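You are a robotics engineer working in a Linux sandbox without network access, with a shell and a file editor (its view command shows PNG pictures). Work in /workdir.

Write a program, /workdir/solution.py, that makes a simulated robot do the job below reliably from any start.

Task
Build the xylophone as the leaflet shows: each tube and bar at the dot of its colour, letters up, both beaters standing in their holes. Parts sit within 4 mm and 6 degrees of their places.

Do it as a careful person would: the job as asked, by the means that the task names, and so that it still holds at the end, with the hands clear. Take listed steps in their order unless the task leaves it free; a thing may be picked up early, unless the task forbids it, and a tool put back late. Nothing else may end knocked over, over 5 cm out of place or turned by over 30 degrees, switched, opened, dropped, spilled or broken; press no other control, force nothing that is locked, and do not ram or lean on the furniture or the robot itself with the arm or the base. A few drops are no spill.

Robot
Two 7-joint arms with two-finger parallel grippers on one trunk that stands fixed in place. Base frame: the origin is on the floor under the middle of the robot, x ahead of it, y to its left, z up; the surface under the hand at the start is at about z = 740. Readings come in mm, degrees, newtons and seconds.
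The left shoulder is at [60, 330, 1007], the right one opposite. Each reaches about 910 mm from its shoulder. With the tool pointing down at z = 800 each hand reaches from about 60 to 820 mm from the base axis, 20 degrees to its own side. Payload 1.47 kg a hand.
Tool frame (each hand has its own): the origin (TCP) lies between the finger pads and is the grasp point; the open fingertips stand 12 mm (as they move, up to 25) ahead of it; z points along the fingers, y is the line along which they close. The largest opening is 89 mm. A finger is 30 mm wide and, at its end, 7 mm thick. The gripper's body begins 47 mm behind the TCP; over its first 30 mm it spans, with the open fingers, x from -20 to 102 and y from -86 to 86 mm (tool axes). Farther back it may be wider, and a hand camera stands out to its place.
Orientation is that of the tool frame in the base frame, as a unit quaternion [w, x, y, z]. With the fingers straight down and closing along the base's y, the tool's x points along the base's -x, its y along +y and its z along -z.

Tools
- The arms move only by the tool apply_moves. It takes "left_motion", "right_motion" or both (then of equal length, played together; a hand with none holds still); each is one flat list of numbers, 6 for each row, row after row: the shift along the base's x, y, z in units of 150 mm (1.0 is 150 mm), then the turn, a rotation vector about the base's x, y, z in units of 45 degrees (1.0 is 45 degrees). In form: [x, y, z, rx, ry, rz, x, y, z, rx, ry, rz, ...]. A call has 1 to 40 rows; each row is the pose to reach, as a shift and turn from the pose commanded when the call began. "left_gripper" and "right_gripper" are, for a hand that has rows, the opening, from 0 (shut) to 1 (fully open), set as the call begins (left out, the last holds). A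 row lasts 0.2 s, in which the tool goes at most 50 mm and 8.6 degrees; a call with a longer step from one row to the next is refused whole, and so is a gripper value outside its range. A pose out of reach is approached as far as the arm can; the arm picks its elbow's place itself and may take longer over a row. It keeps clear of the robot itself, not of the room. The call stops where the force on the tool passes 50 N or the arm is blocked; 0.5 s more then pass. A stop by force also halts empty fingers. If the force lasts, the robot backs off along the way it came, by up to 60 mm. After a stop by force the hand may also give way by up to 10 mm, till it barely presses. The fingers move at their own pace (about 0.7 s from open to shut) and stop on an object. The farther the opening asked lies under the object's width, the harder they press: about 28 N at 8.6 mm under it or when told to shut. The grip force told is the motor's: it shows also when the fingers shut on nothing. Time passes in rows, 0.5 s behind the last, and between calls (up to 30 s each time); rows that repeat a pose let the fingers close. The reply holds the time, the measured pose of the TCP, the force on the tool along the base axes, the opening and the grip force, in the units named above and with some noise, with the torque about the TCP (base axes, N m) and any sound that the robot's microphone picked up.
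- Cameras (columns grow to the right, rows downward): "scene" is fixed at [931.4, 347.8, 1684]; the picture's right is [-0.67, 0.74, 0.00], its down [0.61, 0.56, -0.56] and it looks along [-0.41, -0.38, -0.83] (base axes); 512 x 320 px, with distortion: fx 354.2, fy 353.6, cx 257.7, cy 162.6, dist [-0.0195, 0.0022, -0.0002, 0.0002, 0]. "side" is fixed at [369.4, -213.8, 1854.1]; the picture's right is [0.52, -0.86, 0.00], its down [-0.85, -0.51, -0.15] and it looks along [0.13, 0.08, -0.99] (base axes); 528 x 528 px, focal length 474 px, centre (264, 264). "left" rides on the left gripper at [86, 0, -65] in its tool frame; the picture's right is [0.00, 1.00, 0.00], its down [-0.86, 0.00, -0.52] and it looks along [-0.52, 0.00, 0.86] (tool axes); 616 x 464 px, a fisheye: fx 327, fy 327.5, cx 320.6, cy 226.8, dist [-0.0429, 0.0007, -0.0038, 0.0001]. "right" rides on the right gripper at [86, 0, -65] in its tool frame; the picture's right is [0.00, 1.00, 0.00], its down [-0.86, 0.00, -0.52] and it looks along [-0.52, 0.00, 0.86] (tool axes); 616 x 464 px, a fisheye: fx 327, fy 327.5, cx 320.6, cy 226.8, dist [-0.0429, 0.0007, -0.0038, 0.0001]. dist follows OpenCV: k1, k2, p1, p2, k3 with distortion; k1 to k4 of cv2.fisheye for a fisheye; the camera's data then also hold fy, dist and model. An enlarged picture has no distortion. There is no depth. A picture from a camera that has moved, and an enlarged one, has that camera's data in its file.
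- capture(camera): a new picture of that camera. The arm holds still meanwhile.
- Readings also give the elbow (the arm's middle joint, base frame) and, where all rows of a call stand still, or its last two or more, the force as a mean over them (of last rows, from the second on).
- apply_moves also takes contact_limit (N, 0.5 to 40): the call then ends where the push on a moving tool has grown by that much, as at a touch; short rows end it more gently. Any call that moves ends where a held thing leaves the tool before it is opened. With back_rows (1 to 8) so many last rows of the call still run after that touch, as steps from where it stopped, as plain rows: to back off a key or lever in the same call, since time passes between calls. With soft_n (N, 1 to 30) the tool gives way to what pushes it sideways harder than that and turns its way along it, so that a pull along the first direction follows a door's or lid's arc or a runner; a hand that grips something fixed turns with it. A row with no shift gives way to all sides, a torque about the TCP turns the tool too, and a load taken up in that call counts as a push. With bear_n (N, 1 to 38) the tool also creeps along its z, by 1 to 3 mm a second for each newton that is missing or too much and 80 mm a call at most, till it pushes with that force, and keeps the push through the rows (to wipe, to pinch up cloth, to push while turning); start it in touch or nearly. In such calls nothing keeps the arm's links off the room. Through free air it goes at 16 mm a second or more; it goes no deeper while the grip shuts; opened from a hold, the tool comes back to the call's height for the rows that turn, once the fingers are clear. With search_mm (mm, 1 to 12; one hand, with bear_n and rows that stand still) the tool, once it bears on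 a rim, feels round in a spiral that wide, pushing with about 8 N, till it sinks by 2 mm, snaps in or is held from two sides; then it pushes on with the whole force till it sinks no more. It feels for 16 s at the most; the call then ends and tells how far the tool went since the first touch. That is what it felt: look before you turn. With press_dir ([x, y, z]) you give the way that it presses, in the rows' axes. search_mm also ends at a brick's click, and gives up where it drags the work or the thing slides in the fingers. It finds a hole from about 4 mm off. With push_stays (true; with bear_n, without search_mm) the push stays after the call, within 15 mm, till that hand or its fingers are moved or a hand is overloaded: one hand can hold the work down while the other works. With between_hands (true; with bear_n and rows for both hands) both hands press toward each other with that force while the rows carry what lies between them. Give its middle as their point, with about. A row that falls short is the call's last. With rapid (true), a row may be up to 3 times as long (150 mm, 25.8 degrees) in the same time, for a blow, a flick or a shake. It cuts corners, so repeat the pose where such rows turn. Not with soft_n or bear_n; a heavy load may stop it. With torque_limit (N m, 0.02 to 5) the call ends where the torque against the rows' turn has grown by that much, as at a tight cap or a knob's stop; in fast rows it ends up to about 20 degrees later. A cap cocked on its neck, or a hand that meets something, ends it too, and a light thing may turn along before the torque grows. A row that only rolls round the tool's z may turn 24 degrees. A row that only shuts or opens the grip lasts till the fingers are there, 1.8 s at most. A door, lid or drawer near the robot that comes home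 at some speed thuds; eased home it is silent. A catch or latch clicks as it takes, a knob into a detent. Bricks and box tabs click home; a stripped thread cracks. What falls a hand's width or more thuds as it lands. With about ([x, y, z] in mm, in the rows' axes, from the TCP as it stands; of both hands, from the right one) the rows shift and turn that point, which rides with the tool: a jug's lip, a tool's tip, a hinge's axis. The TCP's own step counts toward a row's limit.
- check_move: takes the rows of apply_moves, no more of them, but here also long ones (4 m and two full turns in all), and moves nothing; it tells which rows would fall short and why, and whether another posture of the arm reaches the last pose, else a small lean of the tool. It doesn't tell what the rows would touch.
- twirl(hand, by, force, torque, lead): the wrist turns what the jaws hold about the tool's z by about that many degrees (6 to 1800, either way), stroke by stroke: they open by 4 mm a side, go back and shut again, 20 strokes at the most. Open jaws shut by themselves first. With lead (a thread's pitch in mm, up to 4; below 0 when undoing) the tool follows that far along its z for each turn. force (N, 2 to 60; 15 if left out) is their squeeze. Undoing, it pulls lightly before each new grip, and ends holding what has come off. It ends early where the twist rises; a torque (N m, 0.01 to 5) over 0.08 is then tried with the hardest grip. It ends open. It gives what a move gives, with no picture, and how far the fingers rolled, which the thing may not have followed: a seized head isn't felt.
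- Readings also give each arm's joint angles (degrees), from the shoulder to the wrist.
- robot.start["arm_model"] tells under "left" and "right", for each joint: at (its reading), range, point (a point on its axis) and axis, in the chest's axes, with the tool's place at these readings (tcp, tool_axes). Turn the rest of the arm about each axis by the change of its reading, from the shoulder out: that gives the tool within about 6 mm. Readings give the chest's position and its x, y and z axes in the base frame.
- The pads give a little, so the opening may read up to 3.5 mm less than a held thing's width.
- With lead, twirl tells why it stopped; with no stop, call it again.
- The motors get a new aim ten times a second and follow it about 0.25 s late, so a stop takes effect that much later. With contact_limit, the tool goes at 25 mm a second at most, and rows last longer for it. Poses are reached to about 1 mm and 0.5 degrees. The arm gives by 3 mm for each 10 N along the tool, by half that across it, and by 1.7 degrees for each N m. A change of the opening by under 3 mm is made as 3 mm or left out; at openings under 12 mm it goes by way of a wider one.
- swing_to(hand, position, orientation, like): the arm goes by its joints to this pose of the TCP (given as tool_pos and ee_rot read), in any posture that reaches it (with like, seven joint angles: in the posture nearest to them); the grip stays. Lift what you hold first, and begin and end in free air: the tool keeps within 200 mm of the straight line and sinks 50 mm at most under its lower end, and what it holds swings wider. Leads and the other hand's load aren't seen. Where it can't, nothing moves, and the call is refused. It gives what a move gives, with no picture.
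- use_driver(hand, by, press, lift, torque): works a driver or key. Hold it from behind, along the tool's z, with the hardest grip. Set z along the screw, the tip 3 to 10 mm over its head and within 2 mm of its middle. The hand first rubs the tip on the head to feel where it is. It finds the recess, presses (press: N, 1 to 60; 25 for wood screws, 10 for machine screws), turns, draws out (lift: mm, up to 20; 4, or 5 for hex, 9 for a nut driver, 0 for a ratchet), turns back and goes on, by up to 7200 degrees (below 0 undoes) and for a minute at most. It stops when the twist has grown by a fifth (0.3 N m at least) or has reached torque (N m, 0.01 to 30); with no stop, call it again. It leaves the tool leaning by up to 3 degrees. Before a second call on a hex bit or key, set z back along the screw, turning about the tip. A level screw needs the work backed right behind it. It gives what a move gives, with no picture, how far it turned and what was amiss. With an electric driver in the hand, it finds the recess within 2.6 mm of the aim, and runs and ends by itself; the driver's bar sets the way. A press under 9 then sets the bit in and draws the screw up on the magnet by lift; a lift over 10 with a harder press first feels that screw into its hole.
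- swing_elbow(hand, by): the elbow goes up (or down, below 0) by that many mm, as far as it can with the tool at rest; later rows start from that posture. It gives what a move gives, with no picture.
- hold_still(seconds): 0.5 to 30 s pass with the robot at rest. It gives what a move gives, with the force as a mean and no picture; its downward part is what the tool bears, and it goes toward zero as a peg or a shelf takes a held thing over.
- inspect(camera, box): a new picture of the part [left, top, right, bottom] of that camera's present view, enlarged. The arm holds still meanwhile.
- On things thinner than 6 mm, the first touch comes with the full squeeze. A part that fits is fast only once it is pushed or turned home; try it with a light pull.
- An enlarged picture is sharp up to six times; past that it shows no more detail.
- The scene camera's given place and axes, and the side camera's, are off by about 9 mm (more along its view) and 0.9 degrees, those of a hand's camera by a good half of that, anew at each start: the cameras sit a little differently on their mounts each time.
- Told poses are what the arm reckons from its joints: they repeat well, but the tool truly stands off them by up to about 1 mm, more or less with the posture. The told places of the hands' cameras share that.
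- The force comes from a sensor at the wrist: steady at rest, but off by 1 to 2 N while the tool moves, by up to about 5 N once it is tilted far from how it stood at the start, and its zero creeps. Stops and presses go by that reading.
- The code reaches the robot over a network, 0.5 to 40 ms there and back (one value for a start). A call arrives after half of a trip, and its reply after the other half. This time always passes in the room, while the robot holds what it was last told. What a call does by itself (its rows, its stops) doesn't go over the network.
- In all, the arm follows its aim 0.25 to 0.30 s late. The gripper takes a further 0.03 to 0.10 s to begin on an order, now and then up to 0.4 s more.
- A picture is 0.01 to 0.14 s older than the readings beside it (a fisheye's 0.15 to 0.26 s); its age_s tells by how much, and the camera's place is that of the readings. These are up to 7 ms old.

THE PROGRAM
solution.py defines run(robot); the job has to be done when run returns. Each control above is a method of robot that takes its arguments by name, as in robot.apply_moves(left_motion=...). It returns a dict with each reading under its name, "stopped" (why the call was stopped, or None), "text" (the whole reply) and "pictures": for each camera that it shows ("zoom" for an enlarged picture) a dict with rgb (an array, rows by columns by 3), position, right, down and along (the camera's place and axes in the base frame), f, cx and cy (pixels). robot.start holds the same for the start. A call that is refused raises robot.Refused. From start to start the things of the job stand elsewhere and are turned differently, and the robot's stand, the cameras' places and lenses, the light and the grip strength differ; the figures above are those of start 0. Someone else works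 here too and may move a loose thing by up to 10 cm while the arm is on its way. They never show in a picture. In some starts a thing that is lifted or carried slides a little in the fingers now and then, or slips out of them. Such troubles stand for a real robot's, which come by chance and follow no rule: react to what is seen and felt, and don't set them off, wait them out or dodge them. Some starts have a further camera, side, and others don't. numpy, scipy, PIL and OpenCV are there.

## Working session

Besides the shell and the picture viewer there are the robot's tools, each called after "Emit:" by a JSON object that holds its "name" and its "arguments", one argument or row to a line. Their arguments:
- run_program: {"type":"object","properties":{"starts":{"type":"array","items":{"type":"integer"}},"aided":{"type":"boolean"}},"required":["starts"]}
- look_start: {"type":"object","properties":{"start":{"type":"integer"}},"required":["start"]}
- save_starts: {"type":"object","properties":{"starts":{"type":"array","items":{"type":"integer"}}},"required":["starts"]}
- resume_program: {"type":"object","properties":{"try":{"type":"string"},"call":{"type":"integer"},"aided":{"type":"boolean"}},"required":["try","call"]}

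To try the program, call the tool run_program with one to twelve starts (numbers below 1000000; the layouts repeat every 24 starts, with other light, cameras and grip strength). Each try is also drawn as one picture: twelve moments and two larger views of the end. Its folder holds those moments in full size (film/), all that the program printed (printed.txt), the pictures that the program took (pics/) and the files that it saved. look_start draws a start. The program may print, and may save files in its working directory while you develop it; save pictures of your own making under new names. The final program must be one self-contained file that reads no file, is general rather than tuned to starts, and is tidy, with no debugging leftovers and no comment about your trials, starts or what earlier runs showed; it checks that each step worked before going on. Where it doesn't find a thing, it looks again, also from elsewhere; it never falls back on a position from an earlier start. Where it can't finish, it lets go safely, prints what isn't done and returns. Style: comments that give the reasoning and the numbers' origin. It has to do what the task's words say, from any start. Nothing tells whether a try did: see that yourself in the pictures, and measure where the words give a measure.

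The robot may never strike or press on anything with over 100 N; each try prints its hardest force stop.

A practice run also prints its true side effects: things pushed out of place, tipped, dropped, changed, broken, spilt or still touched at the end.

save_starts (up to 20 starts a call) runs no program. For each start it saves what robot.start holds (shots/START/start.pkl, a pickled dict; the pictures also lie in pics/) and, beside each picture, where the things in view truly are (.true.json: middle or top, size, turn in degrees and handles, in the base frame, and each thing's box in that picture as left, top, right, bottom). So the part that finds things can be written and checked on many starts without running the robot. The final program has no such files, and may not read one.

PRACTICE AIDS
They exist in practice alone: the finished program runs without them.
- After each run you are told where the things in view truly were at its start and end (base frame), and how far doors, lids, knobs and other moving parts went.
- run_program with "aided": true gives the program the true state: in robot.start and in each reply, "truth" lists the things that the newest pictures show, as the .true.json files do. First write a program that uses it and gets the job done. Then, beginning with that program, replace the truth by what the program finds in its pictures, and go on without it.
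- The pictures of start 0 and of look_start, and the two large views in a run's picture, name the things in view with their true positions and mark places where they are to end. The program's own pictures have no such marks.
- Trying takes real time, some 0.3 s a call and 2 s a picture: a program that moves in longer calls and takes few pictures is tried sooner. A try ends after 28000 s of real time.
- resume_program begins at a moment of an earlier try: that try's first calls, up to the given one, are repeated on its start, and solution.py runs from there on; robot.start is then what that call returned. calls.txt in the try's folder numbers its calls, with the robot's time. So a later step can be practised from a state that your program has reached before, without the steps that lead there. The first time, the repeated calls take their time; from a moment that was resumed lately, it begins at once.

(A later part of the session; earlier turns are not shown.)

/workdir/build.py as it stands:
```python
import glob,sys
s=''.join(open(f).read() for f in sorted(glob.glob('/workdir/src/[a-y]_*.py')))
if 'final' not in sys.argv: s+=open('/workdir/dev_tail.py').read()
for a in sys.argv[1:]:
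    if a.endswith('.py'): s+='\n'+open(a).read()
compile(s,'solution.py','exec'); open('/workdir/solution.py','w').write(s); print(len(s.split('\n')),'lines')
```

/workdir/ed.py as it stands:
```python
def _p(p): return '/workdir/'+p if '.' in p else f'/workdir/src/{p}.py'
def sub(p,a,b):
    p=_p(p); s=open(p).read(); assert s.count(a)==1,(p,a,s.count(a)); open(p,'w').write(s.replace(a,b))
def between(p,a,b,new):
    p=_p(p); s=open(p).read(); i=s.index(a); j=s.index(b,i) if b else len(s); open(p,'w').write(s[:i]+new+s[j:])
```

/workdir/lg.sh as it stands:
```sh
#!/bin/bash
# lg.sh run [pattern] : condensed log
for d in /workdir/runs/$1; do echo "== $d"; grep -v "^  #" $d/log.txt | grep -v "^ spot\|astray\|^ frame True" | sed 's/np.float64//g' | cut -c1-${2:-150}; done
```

```bash
cd /workdir; ./lg.sh '029_*' 140 | grep -v "grip v\|peck\|CAL\|BOARD\|CHECK v\|File\|  " | awk '/SPOT/{n++; if(n>0 && $5<0.55) next} {print}' | cut -c1-120 | head -190
```

```text
== /workdir/runs/029_start0
INSTALL red tube call 63 cpu 32
 close v17 1.0 [635 275 831] err[0 -1 0] tilt0/0
 PICK 3.0 l az45 tilt33 lean-0 open 49 direct
INJECT at [659 395 814]
SETBACK #76 injected drop
 SPOT v19 red tube 0.9 [617 373 757] err[-1 1 0] tilt88/88
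 close v20 0.9 [616 373 757] err[-1 1 0] tilt88/88
 close v21 0.88 [616 372 757] err[-1 0 0] tilt87/88
 close v22 0.89 [617 373 758] err[0 1 0] tilt87/88
 PICK 9.3 l az158 tilt-39 lean-13 open 49 direct
SETBACK #97 the fingers met something on the way down
 close v24 0.87 [616 374 758] err[-1 1 1] tilt87/88
 PICK 16.3 l az158 tilt-39 lean-13 open 49 direct
SETBACK #108 the fingers met something on the way down
 close v26 0.85 [617 373 758] err[0 0 1] tilt87/88
 DRAG 13.5 l az-23 tilt0 lean0 [18 -8 0]
 close v27 0.86 [635 368 758] err[0 1 1] tilt87/88
 PICK 11.6 l az158 tilt-32 lean-13 open 41 direct
 let go [736 -117 879] tilt 0
INSTALL orange tube call 143 cpu 118
 close v31 0.97 [513 97 817] err[0 0 1] tilt0/0
 PICK 2.1 l az-90 tilt33 lean0 open 49 direct
INJECT at [536 398 810]
SETBACK #155 injected drop
 SPOT v33 orange tube 0.89 [601 366 756] err[-2 1 7] tilt99/87
 close v34 0.94 [602 366 756] err[-1 1 1] tilt89/87
 close v35 0.92 [602 367 757] err[-1 1 1] tilt88/87
 PICK 27.5 l az-61 tilt42 lean-2 open 89 STAGE
 let go [589 101 758] tilt 87
 close v37 0.99 [586 96 758] err[0 1 1] tilt86/87
 PICK 7.9 l az-32 tilt-25 lean0 open 49 direct
 let go [690 -110 876] tilt 1
INSTALL yellow tube call 202 cpu 185
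 close v41 0.8 [635 196 812] err[0 1 -1] tilt0/0
 close v42 1.0 [635 195 814] err[0 0 1] tilt0/0
 PICK 2.1 l az45 tilt33 lean-0 open 49 direct
INJECT at [592 385 804]
SETBACK #216 injected drop
 SPOT v44 yellow tube 0.91 [559 381 757] err[0 0 1] tilt88/87
 close v45 0.84 [559 380 757] err[-1 0 0] tilt87/87
 close v46 0.8 [560 380 758] err[0 0 0] tilt86/87
 PICK 8.5 l az148 tilt-38 lean-3 open 49 direct
 let go [645 -104 858] tilt 0
SETBACK #252 three tubes only
END call 255 cpu 256
== /workdir/runs/029_start15
INSTALL red tube call 65 cpu 34
 close v17 0.92 [713 332 826] err[0 0 0] tilt0/0
 PICK 3.4 l az-45 tilt41 lean-0 open 49 direct
INJECT at [612 376 810]
SETBACK #78 injected drop
 SPOT v19 red tube 0.92 [621 370 757] err[0 0 0] tilt88/88
 close v20 0.91 [621 369 757] err[-1 0 0] tilt88/88
 close v21 0.94 [620 369 757] err[-2 0 0] tilt87/88
 PICK 8.2 l az24 tilt-32 lean0 open 49 direct
 let go [765 -117 876] tilt 0
INSTALL orange tube call 112 cpu 107
 close v25 0.93 [545 195 821] err[0 0 -1] tilt0/0
 PICK 2.3 l az30 tilt41 lean-0 open 49 direct
INJECT at [700 404 812]
SETBACK #124 injected drop
 SPOT v27 orange tube 0.88 [716 442 762] err[0 1 0] tilt104/90
 close v28 0.91 [715 441 765] err[0 0 -4] tilt93/90
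 close v29 0.96 [713 441 771] err[-1 -1 0] tilt90/90
 PICK 6.9 l az79 tilt-35 lean15 open 49 direct
 let go [723 -96 870] tilt 0
INSTALL yellow tube call 158 cpu 136
 close v33 1.0 [587 140 809] err[0 1 1] tilt0/0
 PICK 2.7 l az45 tilt24 lean-0 open 49 direct
INJECT at [595 375 801]
SETBACK #170 injected drop
 SPOT v35 yellow tube 0.88 [630 367 760] err[1 0 2] tilt84/87
 close v36 0.89 [629 367 756] err[0 0 1] tilt89/87
 close v37 0.9 [630 369 758] err[2 2 1] tilt86/87
 PICK 7.2 l az41 tilt-31 lean0 open 49 direct
 let go [681 -77 869] tilt 0
SETBACK #204 three tubes only
END call 207 cpu 182
== /workdir/runs/029_start20
INSTALL red tube call 65 cpu 35
 close v17 0.87 [606 279 827] err[1 0 1] tilt0/0
 PICK 2.5 l az45 tilt41 lean-0 open 49 direct
INJECT at [670 443 808]
SETBACK #79 injected drop
 SPOT v19 red tube 0.88 [665 435 767] err[2 1 -5] tilt85/87
 close v20 0.9 [663 433 769] err[1 -1 -1] tilt88/87
 close v21 0.79 [679 485 767] err[-10 -6 -1] tilt92/92
 close v22 0.93 [678 501 761] err[0 1 -5] tilt94/92
 close v23 0.84 [676 498 763] err[-3 -3 0] tilt98/92
 close v24 0.86 [676 500 762] err[-2 -2 -1] tilt99/92
 PICK 38.4 l az42 tilt41 lean-23 open 42 STAGE
 let go [516 261 763] tilt 87
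 close v26 0.92 [515 263 770] err[1 1 -2] tilt82/83
 close v27 0.86 [515 263 770] err[1 1 -1] tilt82/83
 PICK 10.3 l az-87 tilt-20 lean-30 open 41 direct
 let go [559 -260 881] tilt 0
INSTALL orange tube call 193 cpu 305
 close v43 0.99 [545 146 822] err[1 0 0] tilt0/0
 PICK 2.8 l az45 tilt33 lean-0 open 49 direct
INJECT at [511 366 809]
SETBACK #205 injected drop
 SPOT v45 orange tube 0.57 [517 463 762] err[88 21 742] tilt84/87
 SPOT v48 orange tube 0.61 [518 469 756] err[88 27 745] tilt95/87
 close v49 0.59 False 
 SPOT v58 orange tube 0.61 [599 467 787] err[171 100 783] tilt106/87
 close v59 0.5 False 
 SPOT v58 orange tube 0.59 [588 515 769] err[157 73 756] tilt92/87
 SPOT v60 orange tube 0.63 [576 522 750] err[149 94 765] tilt142/87
 close v61 0.5 False 
 SPOT v60 orange tube 0.62 [516 494 750] err[91 67 765] tilt141/87
 close v62 0.49 False 
 SPOT v63 orange tube 0.61 [602 440 775] err[169 -2 765] tilt97/87
 close v64 0.74 [581 541 759] err[151 99 741] tilt85/87
 close v65 0.75 [581 541 760] err[152 99 741] tilt85/87
 close v66 0.67 [582 537 760] err[150 95 741] tilt85/87
 SPOT v63 orange tube 0.55 [592 442 782] err[154 3 752] tilt67/87
SETBACK #290 it wasn't found
INSTALL yellow tube call 290 cpu 881
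 close v67 1.0 [685 142 814] err[1 -1 1] tilt0/0
 PICK 2.2 l az45 tilt33 lean0 open 49 direct
INJECT at [654 319 803]
SETBACK #303 injected drop
 SPOT v69 yellow tube 0.88 [697 325 762] err[1 -1 3] tilt83/87
 close v70 0.9 [697 326 760] err[1 0 2] tilt84/87
 close v71 0.8 [695 325 763] err[0 0 3] tilt82/87
 PICK 34.6 l az-127 tilt23 lean-15 open 42 STAGE
 let go [601 300 813] tilt 0
 close v73 0.92 [540 286 773] err[1 0 8] tilt73/87
 close v74 0.96 [539 285 758] err[1 0 0] tilt86/87
Traceback (most recent call last):
RuntimeError: development cap

END call 348 cpu 1014
== /workdir/runs/029_start22
INSTALL red tube call 65 cpu 14
 close v17 0.95 [716 274 827] err[1 -1 1] tilt0/0
 PICK 2.5 l az-60 tilt41 lean-0 open 49 direct
INJECT at [611 327 798]
SETBACK #78 injected drop
 SPOT v19 red tube 0.93 [626 323 758] err[2 0 1] tilt87/88
 close v20 0.92 [625 322 757] err[1 -1 0] tilt87/88
 close v21 0.89 [626 323 757] err[2 -1 0] tilt88/88
 PICK 34.4 l az21 tilt7 lean-4 open 42 STAGE
 let go [744 -83 756] tilt 88
 close v23 0.99 [744 -85 758] err[1 -1 0] tilt87/88
 PICK 19.8 r az0 tilt8 lean-0 open 49 STAGE
 let go [700 -199 757] tilt 87
 close v25 0.98 [700 -200 758] err[0 0 0] tilt87/88
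 PICK 6.3 r az-90 tilt-39 lean0 open 49 direct
 let go [531 35 858] tilt 0
INSTALL orange tube call 147 cpu 76
 close v29 1.0 [517 128 822] err[1 -1 0] tilt0/0
 PICK 2.2 l az45 tilt33 lean-0 open 49 direct
INJECT at [615 263 794]
SETBACK #163 injected drop
 SPOT v31 orange tube 0.87 [581 287 758] err[2 0 1] tilt86/87
 close v32 0.9 [580 286 757] err[1 -1 1] tilt88/87
 close v33 0.9 [580 287 757] err[1 0 0] tilt87/87
 PICK 12.1 l az-136 tilt-17 lean1 open 49 direct
 let go [535 -12 882] tilt 0
INSTALL yellow tube call 201 cpu 130
 close v37 0.79 [686 20 808] err[0 -2 0] tilt0/0
 close v38 0.97 [686 20 809] err[0 -2 1] tilt0/0
 PICK 2.5 l az-15 tilt10 lean-0 open 49 direct
INJECT at [550 280 805]
SETBACK #218 injected drop
 SPOT v40 yellow tube 0.91 [546 262 757] err[1 -1 0] tilt87/87
 close v41 0.91 [543 262 762] err[-1 -1 3] tilt82/87
 close v42 0.78 [545 264 767] err[1 0 5] tilt78/87
 close v43 0.91 [546 261 757] err[1 -2 0] tilt87/87
 PICK 25.8 l az67 tilt28 lean3 open 42 STAGE
 let go [701 -38 757] tilt 86
 close v45 0.91 [702 -37 757] err[2 1 0] tilt86/87
 PICK 8.4 l az90 tilt-31 lean-0 open 49 direct
 let go [538 -57 870] tilt 0
SETBACK #276 three tubes only
END call 279 cpu 194
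```

```bash
cd /workdir; ./lg.sh '029_start20' 140 | sed -n '17,52p'; grep -n "^  #\(3[23][0-9]\) " runs/029_start20/log.txt | cut -c1-190
```

```text
 grip v25 0.71/57 best0.94 [6.6 0.3 -6.7 0 -11.9 0] err[1 -1 0] tilt76/80
 let go [516 261 763] tilt 87
 close v26 0.92 [515 263 770] err[1 1 -2] tilt82/83
 close v27 0.86 [515 263 770] err[1 1 -1] tilt82/83
 PICK 10.3 l az-87 tilt-20 lean-30 open 41 direct
 grip v28 0.81/110 best0.81 [0.3 0.5 -0.3 -0.2 -0.5 -0.4] err[0 -1 -1] tilt1/1
 grip v29 0.84/112 best0.84 [0.9 -0.4 -1.1 0.1 -1.3 0.2] err[-1 0 1] tilt1/0
 peck MISS az-9 tilt63 lean-0
 grip v30 0.82/110 best0.88 [-1.5 0.3 1.7 0 5 0] err[3 -1 -1] tilt5/2
 grip v31 0.84/111 best0.87 [-0.1 0.1 0 0 0 0] err[3 -1 -2] tilt0/4
 peck MISS az-9 tilt58 lean-0
 grip v32 0.84/111 best0.87 [-0.1 0 0 0 0 0] err[4 -1 -1] tilt0/4
 grip v33 0.81/110 best0.86 [0.3 0 0.1 0 0 0] err[3 -1 -2] tilt0/4
 peck MISS az-9 tilt58 lean-0
 grip v34 0.84/111 best0.84 [-0.2 0 0.2 0 0 0] err[4 -1 -1] tilt0/5
 grip v35 0.76/113 best0.87 [-0.1 -0.1 -0.1 0 0 0] err[4 -1 -2] tilt0/4
 peck MISS az-9 tilt58 lean-0
 grip v36 0.83/110 best0.85 [0 0 0.5 0 0 0] err[5 -1 -2] tilt0/5
 grip v37 0.74/112 best0.88 [-0.2 0.1 -0.4 0 0 0] err[4 -1 -1] tilt0/5
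 peck MISS az-9 tilt58 lean-0
 grip v38 0.83/112 best0.83 [-0.4 -0.1 0 0 0 0] err[5 -1 -2] tilt0/5
 grip v39 0.82/112 best0.86 [0.6 0.2 0.1 0 0 0] err[4 -1 -2] tilt0/5
 peck MISS az-9 tilt58 lean-0
 grip v40 0.81/112 best0.82 [0.9 -0.2 -0.6 0.2 -5.2 0.3] err[1 0 0] tilt5/6
 grip v41 0.81/118 best0.81 [0.9 -0.2 -1 -0.1 -1.7 -0.1] err[-1 0 1] tilt2/0
 peck in az-8 tilt65 lean-0
 let go [559 -260 881] tilt 0
 CHECK v42 red tube 0.99 [0.9 -0.5 -0.5 0.5 0 0] err[1 0 -1] tilt0/0
INSTALL orange tube call 193 cpu 305
 close v43 0.99 [545 146 822] err[1 0 0] tilt0/0
 PICK 2.8 l az45 tilt33 lean-0 open 49 direct
   TEXT ['heard: thud']
   TEXT ['heard: thud']
INJECT at [511 366 809]
SETBACK #205 injected drop
 SPOT v45 orange tube 0.57 [517 463 762] err[88 21 742] tilt84/87
464:  #320 VIEW 70
469:  #321 l apply n3 {'left_gripper': 0.48} [628.6, 349.9, 862.6] F [0.1, -1.3, 0.8] w 42.8 q [-40, 21, 30, 121, 65, 32, -116] t 1341.5 
470:  #322 l apply n6  [628.3, 350.5, 1014.3] F [-0.3, -1.5, 0.7] w 42.8 q [-40, 4, 27, 116, 54, 48, -95] t 1343.3 
471:  #323 l swing n0  [649.1, 297.2, 1024.1] F [0.0, -1.2, 0.3] w 42.8 q [-13, 28, 8, 72, 23, 87, -139] t 1344.9 
472:  #324 l apply n7 {'left_gripper': 0.48} [650.3, 297.7, 835.5] F [-0.2, -1.3, 1.2] w 42.8 q [-13, 37, 9, 89, 25, 63, -149] t 1346.8 
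473:  #325 VIEW 71
477:  #326 l apply n15 {'contact_limit': 6, 'left_gripper': 0.48} [660.3, 286.5, 776.9] F [-0.6, -1.0, 0.6] w 42.8 q [-12, 43, 10, 90, 24, 54, -150] t 1358.5 
478:  #327 l apply n3 {'left_gripper': 0.0} [660.3, 286.4, 776.9] F [-0.5, -1.1, 0.8] w 26.9 q [-12, 43, 10, 90, 24, 54, -150] t 1360.0 
479:  #328 l apply n5  [660.2, 286.5, 806.6] F [-0.2, -1.5, 0.5] w 26.9 q [-12, 40, 10, 90, 24, 57, -149] t 1361.5 
480:  #329 l apply n22  [624.1, 307.1, 825.8] F [0.2, 0.6, 0.1] w 26.9 q [29, 39, -31, 89, 10, 66, 13] t 1367.4 
481:  #330 l apply n12  [605.5, 316.1, 825.4] F [0.1, 0.0, -0.7] w 26.9 q [48, 50, -50, 88, 10, 71, 85] t 1370.4 
482:  #331 VIEW 72
484:  #332 l apply n16  [616.7, 310.3, 789.8] F [0.1, -0.7, 0.2] w 26.9 q [11, 52, -22, 70, 28, 88, 14] t 1381.2 
485:  #333 l apply n11 {'contact_limit': 5} [617.4, 310.5, 774.1] F [-0.4, -0.9, 1.7] w 26.9 q [10, 54, -22, 70, 28, 86, 14] t 1383.3 stopped in row 8 (left hand): the force on the tool chan
486:  #334 l apply n3 {'left_gripper': 0.38} [617.4, 310.5, 774.1] F [-0.1, -1.1, 0.8] w 33.9 q [10, 54, -22, 70, 28, 86, 14] t 1384.6 
487:  #335 l apply n5  [616.9, 310.1, 802.2] F [-0.2, -1.1, 0.9] w 33.9 q [10, 51, -22, 70, 27, 89, 15] t 1386.2 
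488:  #336 l apply n3  [616.8, 310.0, 831.9] F [0.0, -1.0, 1.0] w 33.9 q [10, 49, -22, 68, 26, 92, 16] t 1387.3 
490:  #337 l apply n7  [611.8, 310.0, 1013.0] F [-0.2, -1.0, 1.4] w 33.9 q [4, 46, -20, 42, 25, 119, 24] t 1389.5 
491:  #338 l swing n0  [597.2, 293.0, 1013.7] F [0.4, -0.6, -0.6] w 33.9 q [42, 6, -28, 109, -33, 61, 90] t 1391.6 
492:  #339 l apply n6 {'left_gripper': 0.55} [598.4, 293.5, 884.6] F [0.3, -0.5, -0.6] w 48.7 q [43, 16, -31, 118, -34, 42, 98] t 1393.3 
```

```bash
cd /workdir; python3 build.py final; cp -r src src_ctx11; awk 'length>100{print FILENAME": "FNR": "length}' solution.py; python3 -m pyflakes solution.py 2>&1 | head; python3 - <<'E'
import ast,re,collections
s=open('/workdir/solution.py').read(); t=ast.parse(s)
words=collections.Counter(re.findall(r'[A-Za-z_]\w*',s))
for n in ast.walk(t):
    name=n.name if isinstance(n,(ast.FunctionDef,ast.ClassDef)) else n.id if isinstance(n,ast.Name) and isinstance(n.ctx,ast.Store) else n.attr if isinstance(n,ast.Attribute) and isinstance(n.ctx,ast.Store) else None
    if name and words[name]<2: print('unused?',name,n.lineno)
for f in ast.walk(t):
    if isinstance(f,ast.FunctionDef):
        st={n.id for n in ast.walk(f) if isinstance(n,ast.Name) and isinstance(n.ctx,ast.Store)}|{a.arg for a in f.args.args}; ld={n.id for n in ast.walk(f) if isinstance(n,ast.Name) and isinstance(n.ctx,ast.Load)}
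        if st-ld-{'_','self'}: print(f.name,st-ld-{'_','self'})
E
diff -r src_ctx10 src | grep '^[<>]' | grep '^>' | cut -c3- | head -170; grep -n "open(\|pickle\|import " solution.py
```

```text
2160 lines
python3.13: No module named pyflakes
scan {'score'}
right_way {'screens', 'view'}
# Bearings, tilts and costs of grips on a round part that lies with its top toward +x. Standing
# it up is a quarter turn: the hand leans to one side first, as far as the camera's bracket lets
# it, and ends leaning to the other. The last four only serve to turn it round on the table.
LYING = ((0, -35, 2), (0, -29, 2.3), (0, -20, 3.5), (180, 55, 3), (180, 63, 3.3),
         (0, 31, 4), (180, 31, 4), (0, 5, 4.5), (180, 5, 4.5))


def lying_grips(point, ways, depth, span, extra=0):
    return [pinch(point, turn(Y, 90), bearing, tilt, depth, span, cost + extra)
            for bearing, tilt, cost in ways]


    leads are the points that enter first, and travel is the way from there to its place. Its
    stands are the costs and attitudes in which it may be set down for a new grip. The last of
    them is the wrong way up, and from there one of its righting grips has to follow.
        self.righting = lying_grips(-Z * self.COLLAR_HEIGHT / 2, LYING[1:4:2], 7, 2 * self.COLLAR)
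        grips += lying_grips(collar, LYING, 11, span) + lying_grips(collar, LYING, 7, span, 2)
        for up in (8, 0):
            grips += lying_grips(foot + Z * up, LYING[5:], 7, width, 3)
              (25, turn(Y, 180))]
        steep = self.grip(180, 20 - self.length / 2, 56, 0, 11, 1)
        self.righting = [steep._replace(T=steep.T @ turn(Z, spin)) for spin in self.spins]
    stands = [((87 - lean) / 2, turn(Y, lean)) for lean in (57, 72, 87.2)]
        self.righting = lying_grips(self.middle, LYING[1:4:2], 3, 2 * self.BALL)
            grips += lying_grips(-Z * down, LYING[1 if down < 90 else 5:], depth, width, extra)
def best_drag(arm, part, solids, clutter):
    beside = [s for s in (*solids, clutter) if s.high[2] > lowest + 6]
def cell_of(points):
    """The index of the cell under each point, or of the nearest one."""
    index = np.round((points - CELLS[0, 0])[..., :2] / CELL).astype(int)
    return tuple(np.moveaxis(np.clip(index, 0, np.array(CELLS.shape[:2]) - 1), -1, 0))


class Clutter:
    """Other things on the table, as one solid: patches of edges away from all that is known.

    A picture doesn't tell their height; the recorder's joints are the highest, at 39 mm.
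    """

    low, high = np.array([0, -900, 0]), np.array([1200, 900, TABLE + 40])

    def __init__(self, even, known):
        strange = (even == 0) & (clearance(CELLS[:, :, None] + Z * 20, known) > 30)
        strange &= CELLS[..., 0] > ROOM.low[0] - 25         # not the table's own edge
        # Mere lines are dropped, and the even spots within a thing, such as a tray, are filled.
        patches = cv2.morphologyEx(np.uint8(strange), cv2.MORPH_OPEN, np.ones((3, 3)))
        patches = cv2.morphologyEx(patches, cv2.MORPH_CLOSE, np.ones((35, 35)))
        # Seen from several sides, a high thing's patch is smaller than the thing.
        self.away = CELL * cv2.distanceTransform(1 - patches, cv2.DIST_L2, 5) - 8

    def distance(self, points):
        return np.maximum(self.away[cell_of(points)], points[..., 2] - self.high[2])



    def clutter(self):
        return Clutter(self.even, self.stock + self.board.slab)
    def open_spots(self, here, part, solids):
        """Yields the costs and places of ten even, open spots of the table that lie apart."""
        for _ in range(10):
            yield costs[best], CELLS[best] * [1, 1, 0]
            costs[norm(CELLS - CELLS[best], axis=2) < 70] = np.inf

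    def stands(self, arm, part):
        """Puts on the table, turned so that the next grip comes easily."""
        clutter, puts = self.clutter(), []
        solids, obstacles = [*self.solids(part), clutter], [*self.obstacles(part), clutter]
        rests = [(cost, part.resting(attitude, TABLE + 5)) for cost, attitude in part.stands]
        upset = rests[-1][1]

        def righting_cost(T):
            return min(min(arm.strain(hand), 8) + 8 * ramp(arm.room([hand], 50, obstacles), 6, 0)
                       for hand in (T @ inv(grip.T) for grip in part.righting))

        here = arm.tool[:3, 3] if part.T is None else part.T[:3, 3]
        for (least, spot), (cost, rest) in itertools.product(self.open_spots(here, part, solids),
                                                             rests):
            for yaw in part.yaws(rest, 30):
                placed = pose(spot) @ turn(Z, yaw)
                points = part.points(placed @ rest)
                free = clearance(points, solids)
                if free > 12 and ROOM.distance(points).max() < 0:
                    ends_upset = angle(rest[:3, 2], upset[:3, 2]) < 35
                    later = righting_cost(placed @ upset) if ends_upset else 0
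                    rough = 6 * ramp(self.even[cell_of(points)], 12, 0).mean()
                    cramped = 4 * ramp(free, 60, 12)
                    puts.append(Put(least + cost + later + rough + cramped, placed @ rest, 14))
        known = self.obstacles(part, part.points(part.T)[:, 2].min())
        at_put, clutter = self.obstacles(part), self.clutter()
            arm, grip, solids, puts = option
        def directly(solids):
            return cheapest([(grip.cost + 6 * (arm is arms[1]), (arm, grip, solids, places))
        def by_a_stand(arm, solids):
            return cheapest([(grip.cost, (arm, grip, solids, stands)) for grip in grips], examine)

        def by_a_grip(solids):
            return directly(solids) or by_a_stand(arms[0], solids) or by_a_stand(arms[1], solids)

        def warily(plan):
            """Clutter may be low, or mere print; so it is kept clear of only if there is a way."""
            exposed = plan and plan.arm.room([plan.tool], plan.opening, [clutter]) < 2
            return exposed and len(part.stood) < 4 and by_a_grip([*known, clutter]) or plan
            return (best_drag(arms[0], part, known, clutter)
                    or best_drag(arms[1], part, known, clutter))
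        # Something unknown may be in the fingers' way, so every third try is a drag.
        plan = part.fumbles % 3 == 2 and by_a_drag() or warily(by_a_grip(known)) or by_a_drag()
9:import contextlib
10:import functools
11:import itertools
12:from collections import namedtuple
14:import cv2
15:import numpy as np
16:from scipy.ndimage import maximum_filter1d
17:from scipy.optimize import least_squares
18:from scipy.spatial.transform import Rotation
```

```bash
cd /workdir; export OMP_NUM_THREADS=1; grep -n "def scan" -A38 src/b_view.py; python3 -W error - <<'E'
import numpy as np,cv2
d=cv2.distanceTransform(np.ones((101,231),np.uint8),cv2.DIST_L2,5); print(d.max(),d.dtype); print((4.0*d-8).max())
E
```

```text
214:def scan(view, layers, centre, radius, yaws, cell, count, screens=()):
215-    """Slides and turns a template over the picture, as seen from above.
216-
217-    A layer is (map's name, points, weight); the points' x and y count from the thing's origin
218-    and their z is the height in the room. Points out of sight score a fixed 0.3, so a thing
219-    that is partly hidden can still win. Returns the best places as (score, x, y, yaw).
220-    """
221-    n = int(radius / cell)
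222-    pad = int(max(norm(points[:, :2], axis=1).max() for _, points, _ in layers) / cell) + 2
223-    ticks = np.arange(-n - pad, n + pad + 1) * cell
224-    plans, taps = {}, []
225-    for name, points, weight in layers:
226-        for point in points:
227-            key = (name, 3 * round(point[2] / 3))
228-            if key not in plans:
229-                plane = grid(ticks + centre[0], ticks + centre[1], [key[1]])
230-                uv = view.project(plane).reshape(len(ticks), -1, 2)
231-                seen = view.sees(plane, screens).reshape(len(ticks), -1)
232-                plan = np.where(seen, view.sample(name, uv), 0.3).astype(np.float32)
233-                plans[key] = cv2.GaussianBlur(plan, (0, 0), 0.6)
234-            taps.append((plans[key], point, np.float32(weight / len(points))))
235-    spots = np.array([point for _, point, _ in taps])
236-    size = 2 * n + 1
237-    scores = np.zeros((len(yaws), size, size), np.float32)
238-    for score, yaw in zip(scores, yaws):
239-        cells = (apply(turn(Z, yaw), spots)[:, :2] / cell).round().astype(int) + pad
240-        for (plan, _, weight), (i, j) in zip(taps, cells):
241-            score += weight * plan[i:i + size, j:j + size]
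242-    best = []
243-    for _ in range(count):
244-        k, i, j = np.unravel_index(scores.argmax(), scores.shape)
245-        best.append((float(scores[k, i, j]), centre[0] + (i - n) * cell, centre[1] + (j - n) * cell,
246-                     float(yaws[k])))
247-        near = int(15 / cell)
248-        alike = np.abs(wrap(np.asarray(yaws) - yaws[k])) < 25
249-        scores[alike, max(0, i - near):i + near + 1, max(0, j - near):j + near + 1] = -9
250-    return best
251-
3.4028235e+38 float32Traceback (most recent call last):
  File "<stdin>", line 2, in <module>
RuntimeWarning: overflow encountered in multiply
```

```bash
cd /workdir; python3 - <<'E'
from ed import *
sub('g_scene','cv2.distanceTransform(1 - patches, cv2.DIST_L2, 5) - 8','cv2.distanceTransform(1 - patches, cv2.DIST_L2, 5).clip(0, 100) - 8')
E
python3 build.py final; awk 'length>100{print FILENAME": "FNR": "length}' solution.py; cp solution.py final_a.py; md5sum solution.py
```

```text
2160 lines
aa81896c7ee547b4ce582d3a51a5e8ee  solution.py
```

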